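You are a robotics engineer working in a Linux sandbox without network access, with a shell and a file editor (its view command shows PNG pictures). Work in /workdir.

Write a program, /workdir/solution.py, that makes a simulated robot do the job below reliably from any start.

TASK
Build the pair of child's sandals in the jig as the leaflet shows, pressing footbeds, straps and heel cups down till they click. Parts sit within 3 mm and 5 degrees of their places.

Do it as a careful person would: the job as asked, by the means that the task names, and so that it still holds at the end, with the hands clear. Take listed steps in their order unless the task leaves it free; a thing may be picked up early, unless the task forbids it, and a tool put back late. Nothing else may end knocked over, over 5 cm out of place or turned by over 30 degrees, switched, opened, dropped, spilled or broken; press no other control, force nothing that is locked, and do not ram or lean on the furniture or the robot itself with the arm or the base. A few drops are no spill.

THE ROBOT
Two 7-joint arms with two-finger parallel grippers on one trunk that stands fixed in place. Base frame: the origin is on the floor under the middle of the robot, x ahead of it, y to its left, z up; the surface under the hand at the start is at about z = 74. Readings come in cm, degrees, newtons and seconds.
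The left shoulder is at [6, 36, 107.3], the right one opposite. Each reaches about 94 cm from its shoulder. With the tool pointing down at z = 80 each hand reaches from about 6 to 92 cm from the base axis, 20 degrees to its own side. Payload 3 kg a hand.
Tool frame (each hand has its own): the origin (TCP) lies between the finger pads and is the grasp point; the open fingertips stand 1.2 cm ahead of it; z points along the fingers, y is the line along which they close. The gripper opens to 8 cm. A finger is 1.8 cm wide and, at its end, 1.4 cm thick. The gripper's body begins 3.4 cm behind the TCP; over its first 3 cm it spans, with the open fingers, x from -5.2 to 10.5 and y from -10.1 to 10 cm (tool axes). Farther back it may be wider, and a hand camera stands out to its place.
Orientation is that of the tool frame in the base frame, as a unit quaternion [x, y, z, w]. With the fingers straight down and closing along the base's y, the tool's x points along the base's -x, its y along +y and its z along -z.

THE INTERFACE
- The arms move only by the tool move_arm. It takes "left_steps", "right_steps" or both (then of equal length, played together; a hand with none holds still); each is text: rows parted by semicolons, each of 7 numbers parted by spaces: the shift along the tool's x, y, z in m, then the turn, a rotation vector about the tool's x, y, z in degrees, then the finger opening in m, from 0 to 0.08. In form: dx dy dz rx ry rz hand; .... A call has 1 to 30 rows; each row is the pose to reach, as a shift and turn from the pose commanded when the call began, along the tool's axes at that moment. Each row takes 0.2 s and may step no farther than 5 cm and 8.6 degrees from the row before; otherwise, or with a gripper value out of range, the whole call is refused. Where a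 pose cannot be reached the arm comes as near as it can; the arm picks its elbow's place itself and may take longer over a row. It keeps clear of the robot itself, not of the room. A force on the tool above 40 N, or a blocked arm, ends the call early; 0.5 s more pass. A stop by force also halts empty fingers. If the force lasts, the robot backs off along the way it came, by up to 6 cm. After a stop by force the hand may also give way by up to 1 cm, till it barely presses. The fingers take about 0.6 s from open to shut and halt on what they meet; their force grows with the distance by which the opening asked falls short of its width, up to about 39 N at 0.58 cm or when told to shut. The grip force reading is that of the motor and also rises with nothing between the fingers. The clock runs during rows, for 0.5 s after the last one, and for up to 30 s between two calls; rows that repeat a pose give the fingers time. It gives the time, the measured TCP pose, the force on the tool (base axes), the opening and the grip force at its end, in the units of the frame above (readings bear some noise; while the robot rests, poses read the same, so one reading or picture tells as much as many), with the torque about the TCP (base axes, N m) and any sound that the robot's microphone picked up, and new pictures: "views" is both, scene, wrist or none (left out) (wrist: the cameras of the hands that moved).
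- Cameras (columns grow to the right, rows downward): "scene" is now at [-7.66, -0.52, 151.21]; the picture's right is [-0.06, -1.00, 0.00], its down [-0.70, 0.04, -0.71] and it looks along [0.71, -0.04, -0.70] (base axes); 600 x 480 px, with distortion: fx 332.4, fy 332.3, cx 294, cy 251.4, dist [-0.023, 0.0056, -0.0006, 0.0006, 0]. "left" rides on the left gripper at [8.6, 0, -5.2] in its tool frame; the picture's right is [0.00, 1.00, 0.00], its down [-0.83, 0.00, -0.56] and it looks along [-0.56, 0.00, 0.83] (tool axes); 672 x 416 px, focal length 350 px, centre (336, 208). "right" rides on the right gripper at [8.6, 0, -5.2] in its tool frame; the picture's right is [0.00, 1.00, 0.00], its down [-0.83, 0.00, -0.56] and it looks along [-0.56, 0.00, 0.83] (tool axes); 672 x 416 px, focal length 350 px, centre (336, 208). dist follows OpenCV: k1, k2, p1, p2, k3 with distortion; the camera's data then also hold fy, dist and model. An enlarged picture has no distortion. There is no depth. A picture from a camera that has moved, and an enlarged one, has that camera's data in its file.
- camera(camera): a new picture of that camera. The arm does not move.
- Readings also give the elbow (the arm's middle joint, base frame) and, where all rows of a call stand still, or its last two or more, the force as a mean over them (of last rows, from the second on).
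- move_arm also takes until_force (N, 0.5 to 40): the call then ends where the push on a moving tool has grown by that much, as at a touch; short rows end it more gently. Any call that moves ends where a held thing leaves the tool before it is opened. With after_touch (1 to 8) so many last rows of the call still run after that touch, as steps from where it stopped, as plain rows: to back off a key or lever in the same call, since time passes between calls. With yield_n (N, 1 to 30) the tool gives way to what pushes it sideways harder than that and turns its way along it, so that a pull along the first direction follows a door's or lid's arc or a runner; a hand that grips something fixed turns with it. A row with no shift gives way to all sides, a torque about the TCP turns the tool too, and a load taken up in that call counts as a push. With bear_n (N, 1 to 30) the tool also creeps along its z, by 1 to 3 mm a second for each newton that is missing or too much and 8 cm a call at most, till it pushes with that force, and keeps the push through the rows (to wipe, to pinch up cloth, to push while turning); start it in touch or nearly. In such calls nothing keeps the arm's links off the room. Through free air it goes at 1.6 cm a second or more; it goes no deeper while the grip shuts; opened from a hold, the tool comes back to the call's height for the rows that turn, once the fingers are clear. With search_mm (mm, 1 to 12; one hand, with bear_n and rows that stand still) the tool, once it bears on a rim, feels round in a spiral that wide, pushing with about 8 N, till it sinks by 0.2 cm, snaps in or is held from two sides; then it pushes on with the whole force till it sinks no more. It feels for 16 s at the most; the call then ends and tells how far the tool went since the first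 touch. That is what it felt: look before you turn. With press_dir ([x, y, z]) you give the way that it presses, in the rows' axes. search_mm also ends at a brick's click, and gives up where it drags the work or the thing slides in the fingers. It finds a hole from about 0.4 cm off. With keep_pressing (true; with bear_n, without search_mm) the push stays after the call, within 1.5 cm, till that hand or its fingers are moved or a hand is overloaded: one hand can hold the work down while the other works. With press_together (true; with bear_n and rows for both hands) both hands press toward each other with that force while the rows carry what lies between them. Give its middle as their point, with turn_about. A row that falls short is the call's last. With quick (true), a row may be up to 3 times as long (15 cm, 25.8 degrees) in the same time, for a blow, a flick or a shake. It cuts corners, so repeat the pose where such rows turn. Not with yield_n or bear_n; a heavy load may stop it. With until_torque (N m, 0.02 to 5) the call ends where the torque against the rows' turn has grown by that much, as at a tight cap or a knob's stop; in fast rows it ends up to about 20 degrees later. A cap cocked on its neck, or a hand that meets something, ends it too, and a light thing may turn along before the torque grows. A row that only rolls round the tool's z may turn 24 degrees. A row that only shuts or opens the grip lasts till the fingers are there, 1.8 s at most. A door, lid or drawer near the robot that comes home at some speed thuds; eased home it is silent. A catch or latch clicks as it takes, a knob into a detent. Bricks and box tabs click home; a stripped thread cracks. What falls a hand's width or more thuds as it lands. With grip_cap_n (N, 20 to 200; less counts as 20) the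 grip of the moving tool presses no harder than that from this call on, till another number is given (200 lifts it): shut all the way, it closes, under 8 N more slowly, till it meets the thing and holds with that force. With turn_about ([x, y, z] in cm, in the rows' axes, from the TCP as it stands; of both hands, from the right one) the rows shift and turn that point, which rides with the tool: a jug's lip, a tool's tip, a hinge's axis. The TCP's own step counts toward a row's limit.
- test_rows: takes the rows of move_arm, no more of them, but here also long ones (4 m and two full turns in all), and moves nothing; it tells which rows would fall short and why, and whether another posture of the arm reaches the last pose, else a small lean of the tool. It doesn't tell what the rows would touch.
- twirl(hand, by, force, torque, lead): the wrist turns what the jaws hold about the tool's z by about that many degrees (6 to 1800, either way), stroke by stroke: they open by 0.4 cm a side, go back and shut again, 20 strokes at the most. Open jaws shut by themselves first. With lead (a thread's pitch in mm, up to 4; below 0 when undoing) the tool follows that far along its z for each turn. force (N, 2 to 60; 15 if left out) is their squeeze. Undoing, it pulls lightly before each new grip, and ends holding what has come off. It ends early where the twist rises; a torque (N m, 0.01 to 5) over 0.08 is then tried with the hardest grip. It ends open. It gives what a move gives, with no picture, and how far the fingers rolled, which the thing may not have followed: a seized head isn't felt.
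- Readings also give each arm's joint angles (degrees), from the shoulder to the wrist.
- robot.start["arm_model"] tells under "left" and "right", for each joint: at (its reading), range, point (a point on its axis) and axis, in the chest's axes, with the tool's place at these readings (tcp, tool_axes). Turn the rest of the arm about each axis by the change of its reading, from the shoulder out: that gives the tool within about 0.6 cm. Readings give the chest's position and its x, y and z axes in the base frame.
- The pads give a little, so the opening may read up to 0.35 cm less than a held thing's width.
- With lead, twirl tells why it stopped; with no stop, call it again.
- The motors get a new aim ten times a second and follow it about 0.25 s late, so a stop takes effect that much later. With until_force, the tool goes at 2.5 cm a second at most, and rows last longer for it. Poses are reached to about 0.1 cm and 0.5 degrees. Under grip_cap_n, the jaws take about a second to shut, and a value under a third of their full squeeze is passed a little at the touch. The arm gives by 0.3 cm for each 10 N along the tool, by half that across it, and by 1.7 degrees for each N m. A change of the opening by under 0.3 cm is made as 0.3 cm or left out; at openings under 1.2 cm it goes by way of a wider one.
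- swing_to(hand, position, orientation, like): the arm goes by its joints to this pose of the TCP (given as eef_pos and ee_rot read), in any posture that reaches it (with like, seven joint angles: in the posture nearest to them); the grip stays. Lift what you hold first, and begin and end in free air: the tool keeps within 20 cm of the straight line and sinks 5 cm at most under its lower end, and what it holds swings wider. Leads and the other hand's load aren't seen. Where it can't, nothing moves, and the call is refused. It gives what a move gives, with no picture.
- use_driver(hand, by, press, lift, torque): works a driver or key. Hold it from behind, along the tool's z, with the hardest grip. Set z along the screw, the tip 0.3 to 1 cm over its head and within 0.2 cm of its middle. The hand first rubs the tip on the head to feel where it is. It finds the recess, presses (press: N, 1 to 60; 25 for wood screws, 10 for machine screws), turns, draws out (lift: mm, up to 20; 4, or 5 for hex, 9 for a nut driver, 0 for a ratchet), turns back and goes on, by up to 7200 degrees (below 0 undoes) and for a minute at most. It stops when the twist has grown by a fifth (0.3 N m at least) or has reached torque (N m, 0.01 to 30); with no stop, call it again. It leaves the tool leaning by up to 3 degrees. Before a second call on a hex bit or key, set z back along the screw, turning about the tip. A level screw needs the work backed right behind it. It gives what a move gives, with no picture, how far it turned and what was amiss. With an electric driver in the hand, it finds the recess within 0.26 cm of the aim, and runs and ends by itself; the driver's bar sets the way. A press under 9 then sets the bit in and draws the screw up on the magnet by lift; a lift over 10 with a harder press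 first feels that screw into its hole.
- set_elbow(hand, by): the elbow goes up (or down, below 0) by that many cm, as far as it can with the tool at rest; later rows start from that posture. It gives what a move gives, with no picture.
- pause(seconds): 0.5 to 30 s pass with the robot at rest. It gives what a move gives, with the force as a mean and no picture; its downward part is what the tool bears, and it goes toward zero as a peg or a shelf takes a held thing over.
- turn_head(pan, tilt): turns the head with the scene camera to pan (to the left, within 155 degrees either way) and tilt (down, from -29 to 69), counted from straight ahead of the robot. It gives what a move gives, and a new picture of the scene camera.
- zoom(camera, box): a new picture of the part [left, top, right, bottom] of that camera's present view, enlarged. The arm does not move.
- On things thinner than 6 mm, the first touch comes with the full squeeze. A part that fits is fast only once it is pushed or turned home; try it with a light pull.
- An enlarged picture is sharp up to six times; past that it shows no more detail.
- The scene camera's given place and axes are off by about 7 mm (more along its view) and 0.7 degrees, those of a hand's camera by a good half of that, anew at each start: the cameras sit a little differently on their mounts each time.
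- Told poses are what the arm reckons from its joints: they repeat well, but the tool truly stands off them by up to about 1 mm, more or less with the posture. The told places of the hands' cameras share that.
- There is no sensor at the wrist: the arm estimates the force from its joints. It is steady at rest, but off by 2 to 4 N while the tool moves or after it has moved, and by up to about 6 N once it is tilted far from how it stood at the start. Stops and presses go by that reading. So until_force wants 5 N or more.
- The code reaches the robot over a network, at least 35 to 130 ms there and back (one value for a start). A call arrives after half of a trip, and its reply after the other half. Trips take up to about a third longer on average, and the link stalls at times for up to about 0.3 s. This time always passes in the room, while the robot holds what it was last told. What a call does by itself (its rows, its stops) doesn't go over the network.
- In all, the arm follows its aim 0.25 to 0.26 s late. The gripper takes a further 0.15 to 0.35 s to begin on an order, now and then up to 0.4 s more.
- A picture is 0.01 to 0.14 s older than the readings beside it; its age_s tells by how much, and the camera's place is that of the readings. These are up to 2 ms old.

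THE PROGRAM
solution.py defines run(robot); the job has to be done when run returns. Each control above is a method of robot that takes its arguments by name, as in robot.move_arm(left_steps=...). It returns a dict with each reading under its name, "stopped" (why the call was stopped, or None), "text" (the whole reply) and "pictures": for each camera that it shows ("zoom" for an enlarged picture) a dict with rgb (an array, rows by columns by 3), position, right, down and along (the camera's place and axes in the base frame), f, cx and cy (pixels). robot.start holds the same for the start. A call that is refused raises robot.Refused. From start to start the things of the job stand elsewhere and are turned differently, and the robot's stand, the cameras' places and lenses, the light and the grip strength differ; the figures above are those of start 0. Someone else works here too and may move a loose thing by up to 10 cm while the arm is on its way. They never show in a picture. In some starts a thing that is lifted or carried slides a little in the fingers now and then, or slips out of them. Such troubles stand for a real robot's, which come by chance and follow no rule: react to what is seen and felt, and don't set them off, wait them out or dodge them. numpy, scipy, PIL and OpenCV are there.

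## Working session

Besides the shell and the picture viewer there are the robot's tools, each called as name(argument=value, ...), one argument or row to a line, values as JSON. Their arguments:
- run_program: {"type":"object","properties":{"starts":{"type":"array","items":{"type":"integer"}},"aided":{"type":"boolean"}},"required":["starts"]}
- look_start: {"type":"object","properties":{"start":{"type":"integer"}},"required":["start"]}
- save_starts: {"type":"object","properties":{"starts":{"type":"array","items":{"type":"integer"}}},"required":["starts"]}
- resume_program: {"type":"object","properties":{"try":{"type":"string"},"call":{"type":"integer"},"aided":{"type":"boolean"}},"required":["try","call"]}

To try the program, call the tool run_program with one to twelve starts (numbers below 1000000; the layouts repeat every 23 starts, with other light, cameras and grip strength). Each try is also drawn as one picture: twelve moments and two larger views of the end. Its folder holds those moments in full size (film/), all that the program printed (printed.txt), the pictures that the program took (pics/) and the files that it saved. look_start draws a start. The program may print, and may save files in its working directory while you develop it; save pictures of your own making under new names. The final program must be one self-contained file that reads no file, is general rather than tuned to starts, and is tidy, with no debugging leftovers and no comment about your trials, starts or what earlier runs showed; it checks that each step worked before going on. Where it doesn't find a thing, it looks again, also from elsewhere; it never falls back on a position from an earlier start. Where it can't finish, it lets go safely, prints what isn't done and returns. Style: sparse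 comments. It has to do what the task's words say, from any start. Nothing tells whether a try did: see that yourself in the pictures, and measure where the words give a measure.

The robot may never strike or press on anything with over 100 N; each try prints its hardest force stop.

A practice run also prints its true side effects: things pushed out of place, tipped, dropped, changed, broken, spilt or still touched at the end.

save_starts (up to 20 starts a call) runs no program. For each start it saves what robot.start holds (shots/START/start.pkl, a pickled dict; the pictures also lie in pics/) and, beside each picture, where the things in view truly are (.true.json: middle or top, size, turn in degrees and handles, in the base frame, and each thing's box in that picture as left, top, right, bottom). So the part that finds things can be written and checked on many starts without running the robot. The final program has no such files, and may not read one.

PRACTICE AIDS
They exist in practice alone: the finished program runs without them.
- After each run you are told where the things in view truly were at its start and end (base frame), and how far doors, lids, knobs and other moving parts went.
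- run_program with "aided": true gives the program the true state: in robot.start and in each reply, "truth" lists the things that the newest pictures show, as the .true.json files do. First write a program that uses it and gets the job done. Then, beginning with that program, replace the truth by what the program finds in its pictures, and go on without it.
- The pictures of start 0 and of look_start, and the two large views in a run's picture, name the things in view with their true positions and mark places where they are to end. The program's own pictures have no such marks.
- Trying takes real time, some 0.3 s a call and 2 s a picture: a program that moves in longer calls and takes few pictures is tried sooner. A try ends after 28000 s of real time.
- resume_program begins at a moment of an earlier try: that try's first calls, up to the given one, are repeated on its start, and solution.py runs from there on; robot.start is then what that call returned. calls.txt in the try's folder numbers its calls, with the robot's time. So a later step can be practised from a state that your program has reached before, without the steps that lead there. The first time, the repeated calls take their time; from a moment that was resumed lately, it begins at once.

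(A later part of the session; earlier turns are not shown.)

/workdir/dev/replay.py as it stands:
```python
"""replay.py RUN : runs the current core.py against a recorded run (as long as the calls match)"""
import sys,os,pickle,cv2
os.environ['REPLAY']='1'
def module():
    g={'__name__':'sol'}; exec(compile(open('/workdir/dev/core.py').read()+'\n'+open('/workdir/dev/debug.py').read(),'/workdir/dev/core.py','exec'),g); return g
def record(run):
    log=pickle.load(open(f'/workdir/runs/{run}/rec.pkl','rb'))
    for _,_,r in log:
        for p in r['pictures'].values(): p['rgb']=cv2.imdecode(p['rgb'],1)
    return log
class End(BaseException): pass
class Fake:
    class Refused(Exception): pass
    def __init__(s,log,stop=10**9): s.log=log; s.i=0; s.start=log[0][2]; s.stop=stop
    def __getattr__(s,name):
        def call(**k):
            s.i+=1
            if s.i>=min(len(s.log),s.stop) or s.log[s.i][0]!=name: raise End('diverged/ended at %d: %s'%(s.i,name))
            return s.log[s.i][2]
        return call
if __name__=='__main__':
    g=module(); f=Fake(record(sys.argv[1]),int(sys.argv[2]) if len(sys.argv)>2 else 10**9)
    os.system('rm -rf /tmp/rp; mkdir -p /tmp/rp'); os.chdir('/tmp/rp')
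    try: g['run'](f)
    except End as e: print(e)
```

View /tmp/m.png

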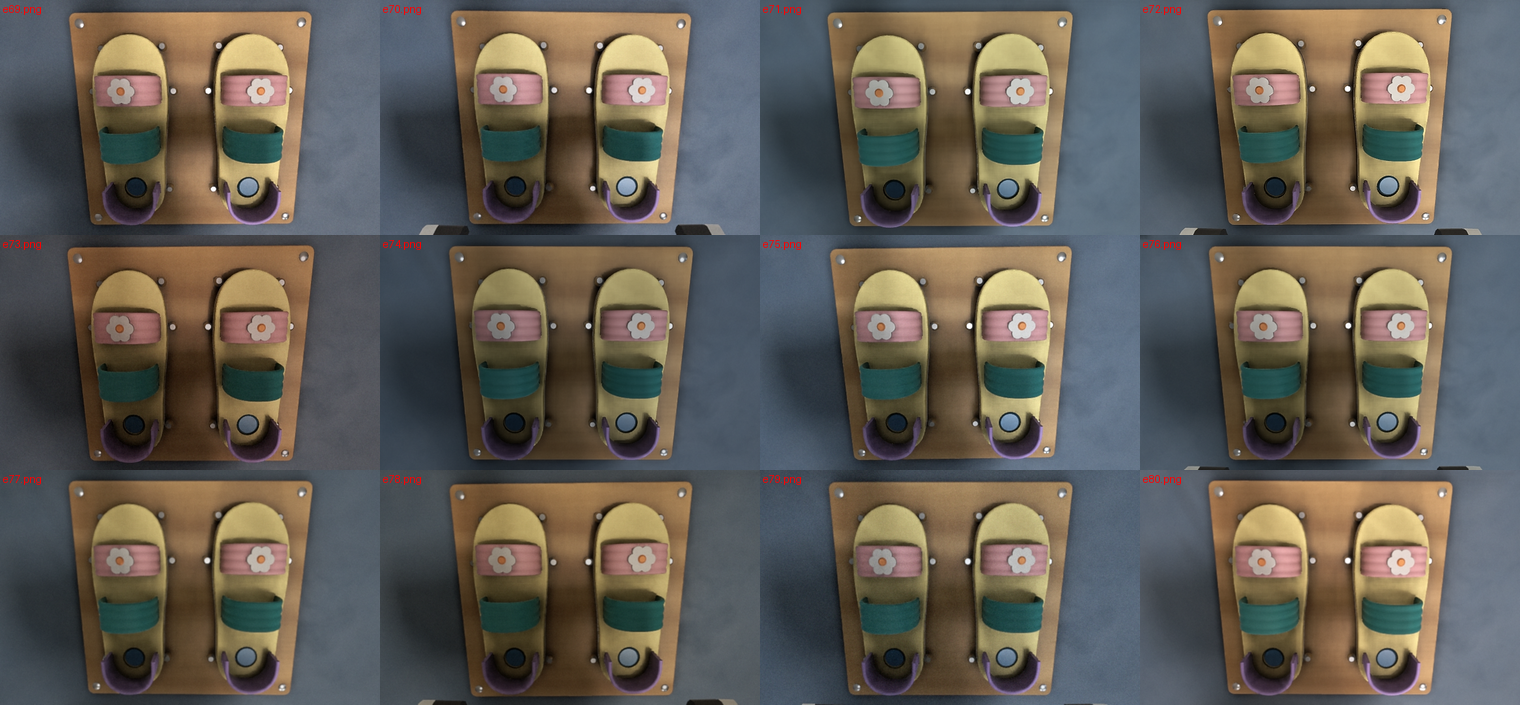

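View /tmp/m2.png

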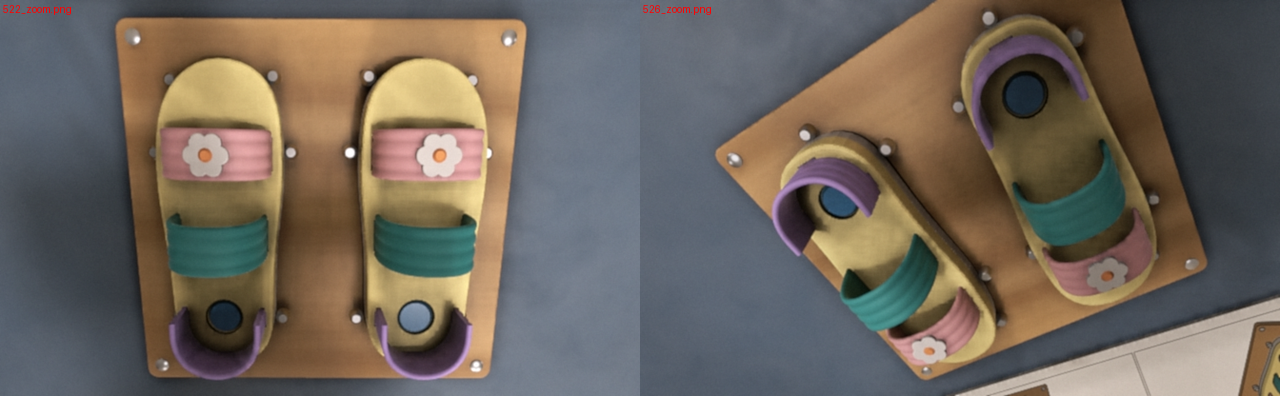

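run_program(
  starts=[81,82,83,84,85,86,87,88,89,90,91],
)

```text
start 81: the program ran to its end; ended at 825 s after 456 calls; force stops 0; side effects: none; picture: runs/050_start81/film.png
truly, at the start (base frame, cm): white left-foot outsole middle [68.7, 27.0, 74.8], turned -77.0 degrees; blue heel pad middle [78.0, 41.9, 74.8], turned -98.0 degrees; white right-foot outsole middle [66.1, 17.4, 74.8], turned -84.0 degrees; blue heel pad middle [83.7, 38.8, 74.8], turned -111.0 degrees; yellow left-foot footbed middle [67.4, -17.1, 74.6], turned -86.0 degrees; pink toe strap middle [80.7, 27.9, 75.9], turned -90.0 degrees; teal instep strap middle [83.2, -18.3, 76.4], turned -66.0 degrees; purple heel cup middle [74.0, -38.5, 75.7], turned -84.0 degrees; yellow right-foot footbed middle [66.8, -26.5, 74.6], turned -81.0 degrees; pink toe strap middle [78.3, 16.4, 75.9], turned -83.0 degrees; teal instep strap middle [89.8, -29.3, 76.4], turned -50.0 degrees; purple heel cup middle [82.2, -36.6, 75.7], turned -55.0 degrees; door lever middle [33.5, 65.7, 102.1], turned to -0.0 degrees (shut 0.0, open 40.0)
truly, at the end (base frame, cm): white left-foot outsole middle [74.7, 5.5, 75.6], turned -86.0 degrees; blue heel pad middle [69.5, 5.1, 76.2], turned -132.0 degrees; white right-foot outsole middle [75.5, -4.9, 75.6], turned -86.0 degrees; blue heel pad middle [70.3, -5.2, 76.2], turned -122.0 degrees; yellow left-foot footbed middle [74.7, 5.5, 76.4], turned -86.0 degrees; pink toe strap middle [78.3, 5.7, 78.1], turned -86.0 degrees; teal instep strap middle [74.1, 5.5, 78.6], turned -86.0 degrees; purple heel cup middle [68.6, 5.1, 77.9], turned -86.0 degrees; yellow right-foot footbed middle [75.5, -4.9, 76.4], turned -86.0 degrees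; pink toe strap middle [79.1, -4.6, 78.1], turned -86.0 degrees; teal instep strap middle [74.9, -4.9, 78.6], turned -86.0 degrees; purple heel cup middle [69.4, -5.3, 77.9], turned -86.0 degrees; door lever middle [33.5, 65.7, 102.1], turned to -0.0 degrees (shut 0.0, open 40.0)
truly, parts that move: door lever turns from 0 (shut) to 40 (open) degrees: -0 at the start, -0 to -0 on the way, -0 at the end
Setback: stopped in row 3 (left hand): the held thing left the tool
Setback: the heel pad does not lie as it seemed to

start 82: the program ran to its end; ended at 637 s after 390 calls; force stops 0; side effects: none; picture: runs/050_start82/film.png
truly, at the start (base frame, cm): white left-foot outsole middle [63.2, 21.3, 74.8], turned -96.0 degrees; blue heel pad middle [58.5, 28.8, 74.8], turned -56.0 degrees; white right-foot outsole middle [69.6, 11.6, 74.8], turned -96.0 degrees; blue heel pad middle [76.5, 18.5, 74.8], turned -55.0 degrees; yellow left-foot footbed middle [69.5, -25.5, 74.6], turned -95.0 degrees; pink toe strap middle [82.5, 16.5, 75.9], turned -91.0 degrees; teal instep strap middle [83.5, -28.0, 76.4], turned -102.0 degrees; purple heel cup middle [62.4, -49.4, 75.7], turned -112.0 degrees; yellow right-foot footbed middle [63.2, -35.8, 74.6], turned -92.0 degrees; pink toe strap middle [81.5, 8.6, 75.9], turned -94.0 degrees; teal instep strap middle [88.2, -34.9, 76.4], turned -105.0 degrees; purple heel cup middle [73.3, -48.2, 75.7], turned -90.0 degrees; door lever middle [39.7, 61.0, 102.1], turned to -0.0 degrees (shut 0.0, open 40.0)
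truly, at the end (base frame, cm): white left-foot outsole middle [73.7, -3.4, 75.6], turned -93.0 degrees; blue heel pad middle [68.0, -13.7, 76.2], turned -47.0 degrees; white right-foot outsole middle [73.2, -14.0, 75.6], turned -92.0 degrees; blue heel pad middle [68.5, -3.1, 76.2], turned -68.0 degrees; yellow left-foot footbed middle [73.7, -3.4, 76.4], turned -93.0 degrees; pink toe strap middle [77.3, -3.7, 78.1], turned -93.0 degrees; teal instep strap middle [73.1, -3.4, 78.6], turned -93.0 degrees; purple heel cup middle [67.6, -3.1, 77.9], turned -93.0 degrees; yellow right-foot footbed middle [73.2, -14.0, 76.4], turned -92.0 degrees; pink toe strap middle [76.8, -14.0, 78.1], turned -92.0 degrees; teal instep strap middle [72.6, -13.9, 78.6], turned -92.0 degrees; purple heel cup middle [67.1, -13.7, 77.9], turned -92.0 degrees; door lever middle [39.7, 61.0, 102.1], turned to -0.0 degrees (shut 0.0, open 40.0)
truly, parts that move: door lever turns from 0 (shut) to 40 (open) degrees: -0 at the start, -0 to -0 on the way, -0 at the end

start 83: the program ran to its end; ended at 729 s after 426 calls; force stops 0; side effects: none; picture: runs/050_start83/film.png
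truly, at the start (base frame, cm): white left-foot outsole middle [66.7, 20.9, 74.8], turned -97.0 degrees; blue heel pad middle [82.0, 25.7, 74.8], turned -93.0 degrees; white right-foot outsole middle [70.2, 9.5, 74.8], turned -75.0 degrees; blue heel pad middle [67.3, 28.1, 74.8], turned -93.0 degrees; yellow left-foot footbed middle [69.6, -23.8, 74.6], turned -74.0 degrees; pink toe strap middle [83.4, 16.2, 75.9], turned -102.0 degrees; teal instep strap middle [84.4, -30.1, 76.4], turned -93.0 degrees; purple heel cup middle [66.6, -47.6, 75.7], turned -99.0 degrees; yellow right-foot footbed middle [63.2, -35.3, 74.6], turned -82.0 degrees; pink toe strap middle [83.6, 6.2, 75.9], turned -75.0 degrees; teal instep strap middle [82.6, -38.9, 76.4], turned -70.0 degrees; purple heel cup middle [83.4, -49.9, 75.7], turned -78.0 degrees; door lever middle [40.0, 60.6, 102.1], turned to -0.0 degrees (shut 0.0, open 40.0)
truly, at the end (base frame, cm): white left-foot outsole middle [74.5, -3.6, 75.6], turned -92.0 degrees; blue heel pad middle [69.0, -13.8, 76.2], turned -93.0 degrees; white right-foot outsole middle [74.2, -14.0, 75.6], turned -92.0 degrees; blue heel pad middle [69.3, -3.4, 76.2], turned -126.0 degrees; yellow left-foot footbed middle [74.5, -3.6, 76.4], turned -92.0 degrees; pink toe strap middle [78.1, -3.8, 78.1], turned -92.0 degrees; teal instep strap middle [73.9, -3.6, 78.6], turned -92.0 degrees; purple heel cup middle [68.4, -3.4, 77.9], turned -92.0 degrees; yellow right-foot footbed middle [74.2, -14.0, 76.4], turned -91.0 degrees; pink toe strap middle [77.8, -14.0, 78.1], turned -92.0 degrees; teal instep strap middle [73.6, -13.9, 78.6], turned -91.0 degrees; purple heel cup middle [68.1, -13.8, 77.9], turned -91.0 degrees; door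 lever middle [40.0, 60.6, 102.1], turned to -0.0 degrees (shut 0.0, open 40.0)
truly, parts that move: door lever turns from 0 (shut) to 40 (open) degrees: -0 at the start, -0 to -0 on the way, -0 at the end
Setback: the heel pad does not lie as it seemed to

start 84: the program ran to its end; ended at 678 s after 392 calls; force stops 0; side effects: none; picture: runs/050_start84/film.png
truly, at the start (base frame, cm): white left-foot outsole middle [71.3, 18.8, 74.8], turned -90.0 degrees; blue heel pad middle [69.5, 28.0, 74.8], turned -107.0 degrees; white right-foot outsole middle [67.5, 8.7, 74.8], turned -81.0 degrees; blue heel pad middle [79.4, 29.4, 74.8], turned -116.0 degrees; yellow left-foot footbed middle [69.5, -26.8, 74.6], turned -103.0 degrees; pink toe strap middle [90.3, 19.4, 75.9], turned -75.0 degrees; teal instep strap middle [84.8, -26.5, 76.4], turned -106.0 degrees; purple heel cup middle [65.5, -48.6, 75.7], turned -100.0 degrees; yellow right-foot footbed middle [67.4, -37.8, 74.6], turned -102.0 degrees; pink toe strap middle [83.4, 6.0, 75.9], turned -121.0 degrees; teal instep strap middle [82.5, -41.2, 76.4], turned -114.0 degrees; purple heel cup middle [73.4, -52.5, 75.7], turned -120.0 degrees; door lever middle [45.1, 60.3, 102.1], turned to -0.0 degrees (shut 0.0, open 40.0)
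truly, at the end (base frame, cm): white left-foot outsole middle [76.4, -5.5, 75.6], turned -95.0 degrees; blue heel pad middle [71.3, -5.1, 76.2], turned -114.0 degrees; white right-foot outsole middle [75.6, -15.9, 75.6], turned -95.0 degrees; blue heel pad middle [70.4, -15.4, 76.2], turned -97.0 degrees; yellow left-foot footbed middle [76.4, -5.5, 76.4], turned -95.0 degrees; pink toe strap middle [80.0, -5.8, 78.1], turned -94.0 degrees; teal instep strap middle [75.8, -5.5, 78.6], turned -95.0 degrees; purple heel cup middle [70.4, -5.0, 77.9], turned -95.0 degrees; yellow right-foot footbed middle [75.6, -15.9, 76.4], turned -95.0 degrees; pink toe strap middle [79.2, -16.2, 78.1], turned -95.0 degrees; teal instep strap middle [75.0, -15.8, 78.6], turned -95.0 degrees; purple heel cup middle [69.5, -15.3, 77.9], turned -95.0 degrees; door lever middle [45.1, 60.3, 102.1], turned to -0.0 degrees (shut 0.0, open 40.0)
truly, parts that move: door lever turns from 0 (shut) to 40 (open) degrees: -0 at the start, -0 to -0 on the way, -0 at the end

start 85: the program ran to its end; ended at 722 s after 421 calls; force stops 0; side effects: none; picture: runs/050_start85/film.png
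truly, at the start (base frame, cm): white left-foot outsole middle [71.5, 17.5, 74.8], turned -90.0 degrees; blue heel pad middle [60.0, 15.7, 74.8], turned -88.0 degrees; white right-foot outsole middle [69.6, 5.7, 74.8], turned -110.0 degrees; blue heel pad middle [73.9, 28.6, 74.8], turned -67.0 degrees; yellow left-foot footbed middle [61.8, -24.5, 74.6], turned -120.0 degrees; pink toe strap middle [82.8, 18.6, 75.9], turned -92.0 degrees; teal instep strap middle [77.2, -30.5, 76.4], turned -75.0 degrees; purple heel cup middle [64.8, -49.2, 75.7], turned -93.0 degrees; yellow right-foot footbed middle [66.6, -39.0, 74.6], turned -90.0 degrees; pink toe strap middle [81.6, 5.6, 75.9], turned -87.0 degrees; teal instep strap middle [78.9, -41.3, 76.4], turned -98.0 degrees; purple heel cup middle [71.6, -47.7, 75.7], turned -115.0 degrees; door lever middle [40.2, 60.1, 102.1], turned to -0.0 degrees (shut 0.0, open 40.0)
truly, at the end (base frame, cm): white left-foot outsole middle [73.5, -4.7, 75.6], turned -94.0 degrees; blue heel pad middle [67.8, -14.7, 76.2], turned -109.0 degrees; white right-foot outsole middle [72.9, -15.1, 75.6], turned -93.0 degrees; blue heel pad middle [68.3, -4.4, 76.2], turned -101.0 degrees; yellow left-foot footbed middle [73.5, -4.7, 76.4], turned -94.0 degrees; pink toe strap middle [77.1, -4.9, 78.1], turned -94.0 degrees; teal instep strap middle [72.9, -4.7, 78.6], turned -94.0 degrees; purple heel cup middle [67.4, -4.3, 77.9], turned -94.0 degrees; yellow right-foot footbed middle [72.9, -15.1, 76.4], turned -93.0 degrees; pink toe strap middle [76.5, -15.3, 78.1], turned -94.0 degrees; teal instep strap middle [72.3, -15.1, 78.6], turned -93.0 degrees; purple heel cup middle [66.8, -14.7, 77.9], turned -93.0 degrees;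 door lever middle [40.2, 60.1, 102.1], turned to -0.0 degrees (shut 0.0, open 40.0)
truly, parts that move: door lever turns from 0 (shut) to 40 (open) degrees: -0 at the start, -0 to -0 on the way, -0 at the end
Setback: the toe strap does not lie as it seemed to

start 86: the program ran to its end; ended at 700 s after 412 calls; force stops 0; side effects: none; picture: runs/050_start86/film.png
truly, at the start (base frame, cm): white left-foot outsole middle [65.8, 25.6, 74.8], turned -82.0 degrees; blue heel pad middle [62.1, 33.7, 74.8], turned -109.0 degrees; white right-foot outsole middle [66.8, 12.4, 74.8], turned -80.0 degrees; blue heel pad middle [78.0, 38.5, 74.8], turned -120.0 degrees; yellow left-foot footbed middle [63.8, -20.4, 74.6], turned -86.0 degrees; pink toe strap middle [83.5, 23.3, 75.9], turned -112.0 degrees; teal instep strap middle [77.8, -26.6, 76.4], turned -65.0 degrees; purple heel cup middle [71.7, -42.8, 75.7], turned -106.0 degrees; yellow right-foot footbed middle [63.9, -30.2, 74.6], turned -89.0 degrees; pink toe strap middle [87.2, 8.6, 75.9], turned -71.0 degrees; teal instep strap middle [79.5, -16.6, 76.4], turned -128.0 degrees; purple heel cup middle [76.6, -33.8, 75.7], turned -91.0 degrees; door lever middle [37.3, 64.3, 102.1], turned to -0.0 degrees (shut 0.0, open 40.0)
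truly, at the end (base frame, cm): white left-foot outsole middle [75.5, 2.3, 75.6], turned -88.0 degrees; blue heel pad middle [70.3, 2.2, 76.2], turned -136.0 degrees; white right-foot outsole middle [75.9, -8.2, 75.6], turned -88.0 degrees; blue heel pad middle [70.7, -8.4, 76.2], turned -105.0 degrees; yellow left-foot footbed middle [75.5, 2.3, 76.4], turned -89.0 degrees; pink toe strap middle [79.1, 2.4, 78.1], turned -89.0 degrees; teal instep strap middle [74.9, 2.3, 78.6], turned -89.0 degrees; purple heel cup middle [69.4, 2.1, 77.9], turned -89.0 degrees; yellow right-foot footbed middle [75.9, -8.2, 76.4], turned -88.0 degrees; pink toe strap middle [79.5, -8.1, 78.1], turned -88.0 degrees; teal instep strap middle [75.3, -8.2, 78.6], turned -88.0 degrees; purple heel cup middle [69.8, -8.4, 77.9], turned -88.0 degrees; door lever middle [37.3, 64.3, 102.1], turned to -0.0 degrees (shut 0.0, open 40.0)
truly, parts that move: door lever turns from 0 (shut) to 40 (open) degrees: -0 at the start, -0 to -0 on the way, -0 at the end
Setback: the right footbed does not lie as it seemed to

start 87: the program ran to its end; ended at 642 s after 380 calls; force stops 0; side effects: none; picture: runs/050_start87/film.png
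truly, at the start (base frame, cm): white left-foot outsole middle [72.7, 15.3, 74.8], turned -100.0 degrees; blue heel pad middle [59.7, 12.0, 74.8], turned -127.0 degrees; white right-foot outsole middle [71.9, 3.0, 74.8], turned -115.0 degrees; blue heel pad middle [75.3, 25.4, 74.8], turned -66.0 degrees; yellow left-foot footbed middle [62.5, -28.7, 74.6], turned -111.0 degrees; pink toe strap middle [85.3, 15.2, 75.9], turned -89.0 degrees; teal instep strap middle [77.5, -28.9, 76.4], turned -134.0 degrees; purple heel cup middle [62.1, -51.5, 75.7], turned -104.0 degrees; yellow right-foot footbed middle [62.7, -41.1, 74.6], turned -82.0 degrees; pink toe strap middle [84.1, 1.8, 75.9], turned -89.0 degrees; teal instep strap middle [79.9, -41.2, 76.4], turned -97.0 degrees; purple heel cup middle [76.9, -54.5, 75.7], turned -70.0 degrees; door lever middle [45.5, 57.6, 102.1], turned to -0.0 degrees (shut 0.0, open 40.0)
truly, at the end (base frame, cm): white left-foot outsole middle [74.5, -9.2, 75.6], turned -97.0 degrees; blue heel pad middle [68.2, -18.9, 76.2], turned -140.0 degrees; white right-foot outsole middle [73.3, -19.6, 75.6], turned -96.0 degrees; blue heel pad middle [69.4, -8.6, 76.2], turned -73.0 degrees; yellow left-foot footbed middle [74.5, -9.2, 76.4], turned -97.0 degrees; pink toe strap middle [78.1, -9.7, 78.1], turned -97.0 degrees; teal instep strap middle [73.9, -9.2, 78.6], turned -97.0 degrees; purple heel cup middle [68.5, -8.5, 77.9], turned -97.0 degrees; yellow right-foot footbed middle [73.3, -19.6, 76.4], turned -96.0 degrees; pink toe strap middle [76.9, -19.9, 78.1], turned -96.0 degrees; teal instep strap middle [72.7, -19.5, 78.6], turned -96.0 degrees; purple heel cup middle [67.2, -18.9, 77.9], turned -96.0 degrees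; door lever middle [45.5, 57.6, 102.1], turned to -0.0 degrees (shut 0.0, open 40.0)
truly, parts that move: door lever turns from 0 (shut) to 40 (open) degrees: -0 at the start, -0 to -0 on the way, -0 at the end

start 88: the program ran to its end; ended at 823 s after 459 calls; force stops 0; side effects: none; picture: runs/050_start88/film.png
truly, at the start (base frame, cm): white left-foot outsole middle [66.3, 14.9, 74.8], turned -104.0 degrees; blue heel pad middle [62.5, 25.6, 74.8], turned -90.0 degrees; white right-foot outsole middle [73.8, 2.9, 74.8], turned -94.0 degrees; blue heel pad middle [78.9, 12.2, 74.8], turned -87.0 degrees; yellow left-foot footbed middle [68.9, -29.2, 74.6], turned -75.0 degrees; pink toe strap middle [81.1, 19.6, 75.9], turned -60.0 degrees; teal instep strap middle [81.8, -34.1, 76.4], turned -91.0 degrees; purple heel cup middle [64.3, -50.2, 75.7], turned -101.0 degrees; yellow right-foot footbed middle [69.6, -40.8, 74.6], turned -103.0 degrees; pink toe strap middle [85.0, 5.3, 75.9], turned -97.0 degrees; teal instep strap middle [81.8, -41.5, 76.4], turned -83.0 degrees; purple heel cup middle [87.3, -38.9, 75.7], turned -114.0 degrees; door lever middle [44.6, 57.7, 102.1], turned to -0.0 degrees (shut 0.0, open 40.0)
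truly, at the end (base frame, cm): white left-foot outsole middle [76.2, -8.0, 75.6], turned -95.0 degrees; blue heel pad middle [70.5, -17.9, 76.2], turned -74.0 degrees; white right-foot outsole middle [75.6, -18.3, 75.6], turned -94.0 degrees; blue heel pad middle [71.1, -7.6, 76.2], turned -59.0 degrees; yellow left-foot footbed middle [76.2, -8.0, 76.4], turned -95.0 degrees; pink toe strap middle [79.8, -8.3, 78.1], turned -94.0 degrees; teal instep strap middle [75.6, -7.9, 78.6], turned -95.0 degrees; purple heel cup middle [70.2, -7.5, 77.9], turned -95.0 degrees; yellow right-foot footbed middle [75.6, -18.3, 76.4], turned -95.0 degrees; pink toe strap middle [79.2, -18.6, 78.1], turned -95.0 degrees; teal instep strap middle [75.1, -18.2, 78.6], turned -95.0 degrees; purple heel cup middle [69.6, -17.8, 77.9], turned -94.0 degrees; door lever middle [44.6, 57.7, 102.1], turned to -0.0 degrees (shut 0.0, open 40.0)
truly, parts that move: door lever turns from 0 (shut) to 40 (open) degrees: -0 at the start, -0 to -0 on the way, -0 at the end
Setback: stopped in row 16 (right hand): the held thing left the tool

start 89: the program ran to its end; ended at 897 s after 478 calls; force stops 0; side effects: none; picture: runs/050_start89/film.png
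truly, at the start (base frame, cm): white left-foot outsole middle [70.4, 26.3, 74.8], turned -80.0 degrees; blue heel pad middle [62.7, 37.0, 74.8], turned -105.0 degrees; white right-foot outsole middle [64.1, 12.8, 74.8], turned -102.0 degrees; blue heel pad middle [78.5, 34.6, 74.8], turned -97.0 degrees; yellow left-foot footbed middle [66.8, -19.0, 74.6], turned -82.0 degrees; pink toe strap middle [82.6, 27.2, 75.9], turned -81.0 degrees; teal instep strap middle [78.3, -17.0, 76.4], turned -79.0 degrees; purple heel cup middle [68.3, -40.9, 75.7], turned -64.0 degrees; yellow right-foot footbed middle [66.7, -31.1, 74.6], turned -96.0 degrees; pink toe strap middle [82.8, 18.1, 75.9], turned -100.0 degrees; teal instep strap middle [84.0, -22.0, 76.4], turned -116.0 degrees; purple heel cup middle [77.7, -44.9, 75.7], turned -123.0 degrees; door lever middle [35.9, 64.4, 102.1], turned to -0.0 degrees (shut 0.0, open 40.0); sandal leaflet middle [97.3, 6.6, 87.3], turned -92.0 degrees
truly, at the end (base frame, cm): white left-foot outsole middle [74.1, 2.3, 75.6], turned -89.0 degrees; blue heel pad middle [69.1, -8.2, 76.2], turned -133.0 degrees; white right-foot outsole middle [74.3, -8.1, 75.6], turned -88.0 degrees; blue heel pad middle [68.9, 2.1, 76.2], turned -125.0 degrees; yellow left-foot footbed middle [74.1, 2.3, 76.4], turned -89.0 degrees; pink toe strap middle [77.7, 2.4, 78.1], turned -89.0 degrees; teal instep strap middle [73.5, 2.3, 78.6], turned -89.0 degrees; purple heel cup middle [68.0, 2.1, 77.9], turned -89.0 degrees; yellow right-foot footbed middle [74.3, -8.1, 76.4], turned -88.0 degrees; pink toe strap middle [77.9, -7.9, 78.1], turned -88.0 degrees; teal instep strap middle [73.7, -8.1, 78.6], turned -88.0 degrees; purple heel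 cup middle [68.2, -8.2, 77.9], turned -88.0 degrees; door lever middle [35.9, 64.4, 102.1], turned to -0.0 degrees (shut 0.0, open 40.0)
truly, parts that move: door lever turns from 0 (shut) to 40 (open) degrees: -0 at the start, -0 to -0 on the way, -0 at the end
Setback: the toe strap does not lie as it seemed to
Setback: the heel cup has slipped out

start 90: the program ran to its end; ended at 762 s after 432 calls; force stops 0; side effects: none; picture: runs/050_start90/film.png
truly, at the start (base frame, cm): white left-foot outsole middle [68.9, 26.8, 74.8], turned -85.0 degrees; blue heel pad middle [60.8, 35.3, 74.8], turned -111.0 degrees; white right-foot outsole middle [66.9, 15.5, 74.8], turned -102.0 degrees; blue heel pad middle [67.7, 35.6, 74.8], turned -85.0 degrees; yellow left-foot footbed middle [67.1, -17.2, 74.6], turned -90.0 degrees; pink toe strap middle [81.9, 23.6, 75.9], turned -110.0 degrees; teal instep strap middle [83.7, -15.6, 76.4], turned -57.0 degrees; purple heel cup middle [59.6, -40.0, 75.7], turned -58.0 degrees; yellow right-foot footbed middle [71.4, -30.1, 74.6], turned -89.0 degrees; pink toe strap middle [82.1, 12.4, 75.9], turned -75.0 degrees; teal instep strap middle [86.7, -30.4, 76.4], turned -108.0 degrees; purple heel cup middle [79.6, -41.6, 75.7], turned -69.0 degrees; door lever middle [33.0, 63.5, 102.1], turned to -0.0 degrees (shut 0.0, open 40.0); sandal leaflet middle [99.2, -2.1, 87.3], turned -85.0 degrees
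truly, at the end (base frame, cm): white left-foot outsole middle [74.0, 3.2, 75.6], turned -86.0 degrees; blue heel pad middle [68.8, 2.8, 76.2], turned -140.0 degrees; white right-foot outsole middle [74.7, -7.3, 75.6], turned -86.0 degrees; blue heel pad middle [69.5, -7.6, 76.2], turned -115.0 degrees; yellow left-foot footbed middle [74.0, 3.2, 76.4], turned -86.0 degrees; pink toe strap middle [77.6, 3.4, 78.1], turned -86.0 degrees; teal instep strap middle [73.4, 3.1, 78.6], turned -86.0 degrees; purple heel cup middle [67.9, 2.7, 77.9], turned -86.0 degrees; yellow right-foot footbed middle [74.7, -7.3, 76.4], turned -86.0 degrees; pink toe strap middle [78.3, -7.0, 78.1], turned -86.0 degrees; teal instep strap middle [74.1, -7.3, 78.6], turned -86.0 degrees; purple heel cup middle [68.6, -7.7, 77.9], turned -86.0 degrees; door lever middle [33.0, 63.5, 102.1], turned to -0.0 degrees (shut 0.0, open 40.0)
truly, parts that move: door lever turns from 0 (shut) to 40 (open) degrees: -0 at the start, -0 to -0 on the way, -0 at the end
Setback: the heel pad does not lie as it seemed to

start 91: the program ran to its end; ended at 838 s after 454 calls; force stops 0; side effects: none; picture: runs/050_start91/film.png
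truly, at the start (base frame, cm): white left-foot outsole middle [66.1, 32.2, 74.8], turned -77.0 degrees; blue heel pad middle [64.1, 42.8, 74.8], turned -64.0 degrees; white right-foot outsole middle [67.1, 17.9, 74.8], turned -63.0 degrees; blue heel pad middle [78.9, 40.3, 74.8], turned -58.0 degrees; yellow left-foot footbed middle [70.8, -16.3, 74.6], turned -65.0 degrees; pink toe strap middle [88.4, 32.8, 75.9], turned -74.0 degrees; teal instep strap middle [84.0, -16.4, 76.4], turned -76.0 degrees; purple heel cup middle [70.1, -35.8, 75.7], turned -60.0 degrees; yellow right-foot footbed middle [65.7, -27.8, 74.6], turned -83.0 degrees; pink toe strap middle [84.1, 20.7, 75.9], turned -50.0 degrees; teal instep strap middle [90.5, -24.2, 76.4], turned -117.0 degrees; purple heel cup middle [78.3, -27.7, 75.7], turned -99.0 degrees; door lever middle [31.0, 67.1, 102.1], turned to -0.0 degrees (shut 0.0, open 40.0)
truly, at the end (base frame, cm): white left-foot outsole middle [74.4, 8.6, 75.6], turned -84.0 degrees; blue heel pad middle [70.6, -2.3, 76.2], turned -91.0 degrees; white right-foot outsole middle [75.8, -1.8, 75.6], turned -83.0 degrees; blue heel pad middle [69.3, 8.0, 76.2], turned -81.0 degrees; yellow left-foot footbed middle [74.4, 8.6, 76.4], turned -84.0 degrees; pink toe strap middle [78.0, 9.0, 78.1], turned -83.0 degrees; teal instep strap middle [73.8, 8.5, 78.6], turned -84.0 degrees; purple heel cup middle [68.3, 7.9, 77.9], turned -84.0 degrees; yellow right-foot footbed middle [75.8, -1.8, 76.4], turned -84.0 degrees; pink toe strap middle [79.3, -1.3, 78.1], turned -84.0 degrees; teal instep strap middle [75.2, -1.8, 78.6], turned -83.0 degrees; purple heel cup middle [69.7, -2.4, 77.9], turned -84.0 degrees; door lever middle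 [31.0, 67.1, 102.1], turned to -0.0 degrees (shut 0.0, open 40.0)
truly, parts that move: door lever turns from 0 (shut) to 40 (open) degrees: -0 at the start, -0 to -0 on the way, -0 at the end
Setback: stopped in row 4 (right hand): the held thing left the tool
Setback: stopped in row 14 (right hand): the held thing left the tool
```

```bash
cd /workdir && md5sum solution.py && wc -l solution.py && ls runs | tail -30 && cat /tmp/meas.py && cat dev/mont.py
```

```text
a0ddcdf546882cc1572a44bab9b3e907  solution.py
1807 solution.py
041_start68
048_start506
048_start524
048_start528
048_start598
048_start610
048_start66
049_start69
049_start70
049_start71
049_start72
049_start73
049_start74
049_start75
049_start76
049_start77
049_start78
049_start79
049_start80
050_start81
050_start82
050_start83
050_start84
050_start85
050_start86
050_start87
050_start88
050_start89
050_start90
050_start91
"""footbed pose relative to the jig, from the three last pictures of each try"""
import sys,os,glob,json,types; sys.path.insert(0,'/workdir/dev'); os.environ['OVER']='0'
import replay,numpy as np,cv2
g=replay.module(); globals().update({k:v for k,v in g.items() if not k.startswith('__')})
beds={69:(73.7,1.2,73.9,-9.3),70:(74.3,-2.3,74.3,-12.8),71:(74.9,4,75.8,-6.4),72:(73.8,8.4,75,-2.1),73:(74.9,-1,74.9,-11.5),74:(73.7,.2,73.8,-10.2),75:(73.5,3.1,74,-7.4),76:(75.3,-5.1,74.7,-15.4),77:(75.2,1.2,75.7,-9.2),78:(75.6,-6.9,75,-17.4),79:(75.4,4.3,76.3,-6.1),80:(76.1,-2,76.1,-12.5)}
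for s,(a,b,c,d) in beds.items():
    arm=types.SimpleNamespace(mount=np.eye(4),cast=np.zeros(2),width=8)
    def load(f):
        p=json.load(open(f[:-3]+'json')); p['rgb']=cv2.imread(f)[...,::-1].copy()
        T=frame(*p['position']); T[:3,:3]=np.stack([p['right'],p['down'],p['along']],1); arm.pose=T@inv(CAMERA); return Shot(p,arm)
    arm.cast=load(f'/workdir/runs/049_start{s}/pics/000_right.png').tint()
    J=frame((a+c)/2,(b+d)/2,74.8,np.degrees(np.arctan2(c-a,b-d))); out={1:[],-1:[]}
    for f in sorted(glob.glob(f'/workdir/runs/049_start{s}/pics/*zoom.png'))[-3:]:
        sh=load(f); board=Shape('jig','wood',JIG.pieces)
        j=fit([sh],board,J,(1,1,1,.3,.3,2),1.2); j=fit([sh],board,j.pose,(1,1,1,.3,.3,2),.3)
        for side in FEET:
            home=j.pose@frame(0,side*SPACING,OUTSOLE); others=[Thing(STEPS[i].shapes[k],j.pose@frame(0,k*SPACING,OUTSOLE)@STEPS[i].seat) for i in (3,4,5) for k in FEET]
            r=fit([sh.without(others)],FOOTBEDS[side],home,(.4,.4,.02,.1,.1,3),.45)
            out[side].append(untwist(inv(home)@r.pose)[[0,1,5]]*[10,10,1])
    print(s,*['%s %s'%(FEET[k],np.median(v,0).round(1)) for k,v in out.items()],'(mm, mm, deg)')
import sys,os
from PIL import Image,ImageDraw
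def mont(files,out,cols=3,size=None):
    ims=[Image.open(f).convert('RGB') for f in files]
    if size: ims=[i.resize((size,int(size*i.height/i.width)),Image.LANCZOS) for i in ims]
    w=max(i.width for i in ims);h=max(i.height for i in ims)
    W=Image.new('RGB',(w*cols,h*((len(ims)+cols-1)//cols)))
    for k,(i,f) in enumerate(zip(ims,files)):
        ImageDraw.Draw(i).text((3,3),os.path.basename(f),fill=(255,0,0)); W.paste(i,((k%cols)*w,(k//cols)*h))
    W.save(out)
if __name__=='__main__': mont(sys.argv[4:],sys.argv[1],int(sys.argv[2]),int(sys.argv[3]))
```

```bash
cd /workdir && for d in runs/050_start*; do [ -d $d ] && { echo "== $d"; ls $d/pics/*zoom.png | tail -4; cat $d/printed.txt | tail -8; }; done
```

```text
== runs/050_start81
runs/050_start81/pics/494_zoom.png
runs/050_start81/pics/497_zoom.png
runs/050_start81/pics/500_zoom.png
runs/050_start81/pics/502_zoom.png
Setback: stopped in row 3 (left hand): the held thing left the tool
Setback: the heel pad does not lie as it seemed to
== runs/050_start82
runs/050_start82/pics/421_zoom.png
runs/050_start82/pics/425_zoom.png
runs/050_start82/pics/428_zoom.png
runs/050_start82/pics/430_zoom.png
== runs/050_start83
runs/050_start83/pics/460_zoom.png
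runs/050_start83/pics/463_zoom.png
runs/050_start83/pics/466_zoom.png
runs/050_start83/pics/468_zoom.png
Setback: the heel pad does not lie as it seemed to
== runs/050_start84
runs/050_start84/pics/426_zoom.png
runs/050_start84/pics/429_zoom.png
runs/050_start84/pics/432_zoom.png
runs/050_start84/pics/434_zoom.png
== runs/050_start85
runs/050_start85/pics/455_zoom.png
runs/050_start85/pics/458_zoom.png
runs/050_start85/pics/462_zoom.png
runs/050_start85/pics/464_zoom.png
Setback: the toe strap does not lie as it seemed to
== runs/050_start86
runs/050_start86/pics/445_zoom.png
runs/050_start86/pics/448_zoom.png
runs/050_start86/pics/452_zoom.png
runs/050_start86/pics/454_zoom.png
Setback: the right footbed does not lie as it seemed to
== runs/050_start87
runs/050_start87/pics/411_zoom.png
runs/050_start87/pics/414_zoom.png
runs/050_start87/pics/418_zoom.png
runs/050_start87/pics/420_zoom.png
== runs/050_start88
runs/050_start88/pics/494_zoom.png
runs/050_start88/pics/497_zoom.png
runs/050_start88/pics/501_zoom.png
runs/050_start88/pics/503_zoom.png
Setback: stopped in row 16 (right hand): the held thing left the tool
== runs/050_start89
runs/050_start89/pics/515_zoom.png
runs/050_start89/pics/519_zoom.png
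runs/050_start89/pics/522_zoom.png
runs/050_start89/pics/524_zoom.png
Setback: the toe strap does not lie as it seemed to
Setback: the heel cup has slipped out
== runs/050_start90
runs/050_start90/pics/467_zoom.png
runs/050_start90/pics/470_zoom.png
runs/050_start90/pics/473_zoom.png
runs/050_start90/pics/475_zoom.png
Setback: the heel pad does not lie as it seemed to
== runs/050_start91
runs/050_start91/pics/490_zoom.png
runs/050_start91/pics/493_zoom.png
runs/050_start91/pics/496_zoom.png
runs/050_start91/pics/499_zoom.png
Setback: stopped in row 4 (right hand): the held thing left the tool
Setback: stopped in row 14 (right hand): the held thing left the tool
```

```bash
cd /workdir && F=""; for s in $(seq 81 91); do F="$F $(ls runs/050_start$s/pics/*zoom.png | tail -3 | head -1)"; done; python3 dev/mont.py /tmp/m.png 4 380 $F; ls runs/050_start81; head -c 600 runs/050_start81/calls.txt; grep -n "^def \|^class \|^    def " solution.py | head -150
```

```text
calls.txt
film
film.png
pics
printed.txt
solution.py
1 1.5 s move_arm
2 3.3 s move_arm
3 3.4 s camera
4 5.9 s move_arm
5 6.0 s zoom
6 8.7 s move_arm
7 8.8 s zoom
8 10.8 s move_arm
9 11.0 s zoom
10 15.8 s move_arm
11 15.9 s zoom
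12 20.4 s move_arm
13 20.5 s zoom
14 22.3 s move_arm
15 22.4 s zoom
16 26.6 s move_arm
17 29.2 s move_arm
18 29.3 s zoom
19 31.9 s move_arm
20 32.1 s zoom
21 34.1 s move_arm
22 34.2 s zoom
23 39.1 s move_arm
24 39.2 s zoom
25 43.6 s move_arm
26 43.8 s zoom
27 45.6 s move_arm
28 45.7 s zoom
29 52.7 s move_arm
30 55.1 s move_arm
31 55.2 s camera
32 57.1 s move_arm
33 58.0 s set_elbow
34 64.6 s move_arm
35 65.7 s move_arm
3617:class Trouble(Exception):
23:def frame(x=0.0, y=0.0, z=0.0, yaw=0.0):
28:def twist(six):
34:def untwist(pose):
38:def pitch(angle):
42:def apply(pose, points):
46:def raised(pose, by):
50:def heading(pose):
54:def slant(pose):
58:def upright(pose, z):
62:def wrap(angle, middle=0.0):
66:def apart(a, b):
76:def tool_pose(place, yaw=0.0, tilt=0.0, spin=0.0):
81:def lean_and_spin(tool):
90:class Shape:
93:    def __init__(self, name, colour, pieces, faces=(), lines=(), turns=(0,), extras=()):
104:    def above(self, z):
110:def level(flat, z):
114:def disc(x, y, radius, z, count=32):
119:def oblong(x, y, length, width, z):
123:def block(xs, ys, zs):
127:def post(x, y, *rings):
143:def sole_outline(side, inset=0.0):
152:def sole_slices(side, *rings):
158:def outsole_shape(side, foot):
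164:def footbed_shape(side, foot):
172:def tab(x, y, length, yaw=0):
177:def arch(half, rise, leg, power, width):
192:def strap_shape(name, colour, span, rise, top, extras=()):
197:def cup_shape():
203:def jig_shape():
232:def both(shape):
247:def title(index, side):
251:class Thing:
252:    def __init__(self, shape, pose, quality=1.0):
256:    def middle(self):
260:    def points(self):
264:    def solid(self):
268:class Load(Thing):
271:    def __init__(self, shape, pose, width, source):
275:    def squeeze(self, arm):
284:def fingers(opening):
290:def finger_points(opening, closed):
307:def hidden(points, eye):
313:def grips(step, shape):
328:def pinches(shape):
346:def lean_cost(down):
352:def turn_cost(source, poses):
368:def chroma(rgb, cast):
375:def fill(canvas, corners, value=1):
380:def grown(mask, pixels):
385:def lookup(image, uv, outside=0):
391:class Shot:
394:    def __init__(self, picture, arm):
406:    def project(self, points):
410:    def scale(self, point):
413:    def ray(self, uv):
416:    def ground(self, uv, z):
420:    def cover(self, pieces, margin=0):
427:    def without(self, things):
433:    def tint(self):
441:    def likeness(self, rgb):
452:    def mask(self, colour):
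457:    def blobs(self, shape, z):
471:    def edges(self, shape, pose, spacing):
498:    def search(self, shape, uv, normal, kind, reach, scale):
525:    def measure(self, shape, poses, reach, stage):
544:    def match(self, shape, blob, z, turns):
572:    def framed(self, thing):
575:    def shows(self, thing):
583:    def detect(self, shapes, floor):
604:def fit(shots, shape, pose, spread, reach, pivot=None, squeeze=(1.0, 1e-4)):
613:    def drawn(state):
637:def refit(shots, shape, pose, first, shifts, spread, pivot, squeeze):
651:def crossing(shots, blobs):
660:class Relief:
664:    def __init__(self, floor, things):
670:    def cells(self, points):
673:    def gaps(self, points, margin):
680:    def gap(self, points, margin):
684:def clash(*pair):
691:class Arm:
692:    def __init__(self, robot, side):
702:    def call(self, control, **arguments):
709:    def read(self, reply):
716:    def roll(self, tool):
722:    def stretch(self, tool):
728:    def strain(self, tool):
738:    def within_reach(self, tool):
744:    def line(self, start, goal, step=3.0):
756:    def play(self, poses, **options):
773:    def settle(self):
779:    def move(self, *goals, opening=None, step=3.0):
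793:    def withdraw(self):
796:    def feel(self, goal, force, step=0.25):
800:    def bear(self, poses, force, **options):
805:    def push_home(self, goal, forces):
812:    def raise_elbow(self):
824:    def grip(self, opening, force=20):
830:    def holding(self):
833:    def steady(self):
841:    def look(self, points=None):
853:def padded(points, by):
870:class Job:
871:    def __init__(self, robot):
882:    def relief(self, *without, extra=()):
886:    def side_room(self, points):
889:    def use(self, arm):
895:    def park(self, arm):
900:    def travel(self, arm, goal, opening=None):
926:    def viewpoint(self, arm, target, distance, yaw, tilt, spin):
936:    def view_from(self, arm, *view):
941:    def overview(self, side, x, y, yaw):
947:    def find_jig(self):
960:    def find_leaflet(self, shots):
979:    def calibrate(self, arm):
1008:    def open_sides(self, index):
1011:    def wanted(self, index):
1014:    def lying(self, index):
1017:    def missing(self, index):
1021:    def fallen(self, thing):
1024:    def over_jig(self, thing):
1027:    def apart_from(self, shot, shape, things):
1033:    def observe(self, shot):
1059:    def examine(self, index, spot, *guesses):
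1101:    def examine_again(self, things):
1106:    def survey(self, index):
1127:    def seat(self, index, side):
1133:    def home(self, index, side):
1138:    def stance(self, arm, relief, poses, grip, width, opening, source=None):
1156:    def easiest(self, arm, poses):
1161:    def plan(self, thing, goals, relief, firmly=False, ways=GRIPS):
1182:    def stopovers(self, shape, relief, margin=2.4):
1196:    def route(self, index, side, thing, relief):
1209:    def righting(self, thing):
1227:    def grounded(self, shape, poses):
1230:    def pairs(self, index):
1241:    def choose(self, index):
1267:    def pick(self, thing, plan):
1309:    def measure_grip(self, arm, shot):
1320:    def check_grip(self, arm, shots, wide=True):
1340:    def sidelong(self, helper, arm, held):
1356:    def side_view(self, arm, key):
1376:    def above(self, key):
1380:    def check_base(self, index, side, shot):
1394:    def release(self, arm, thing):
1403:    def set_down(self, arm, spot):
1416:    def hover(self, arm, index, side, turn, doubt=False):
1441:    def insert(self, arm, index, side, turn):
1490:    def fingertips(self, spot, opening, relief, favourite=None):
```

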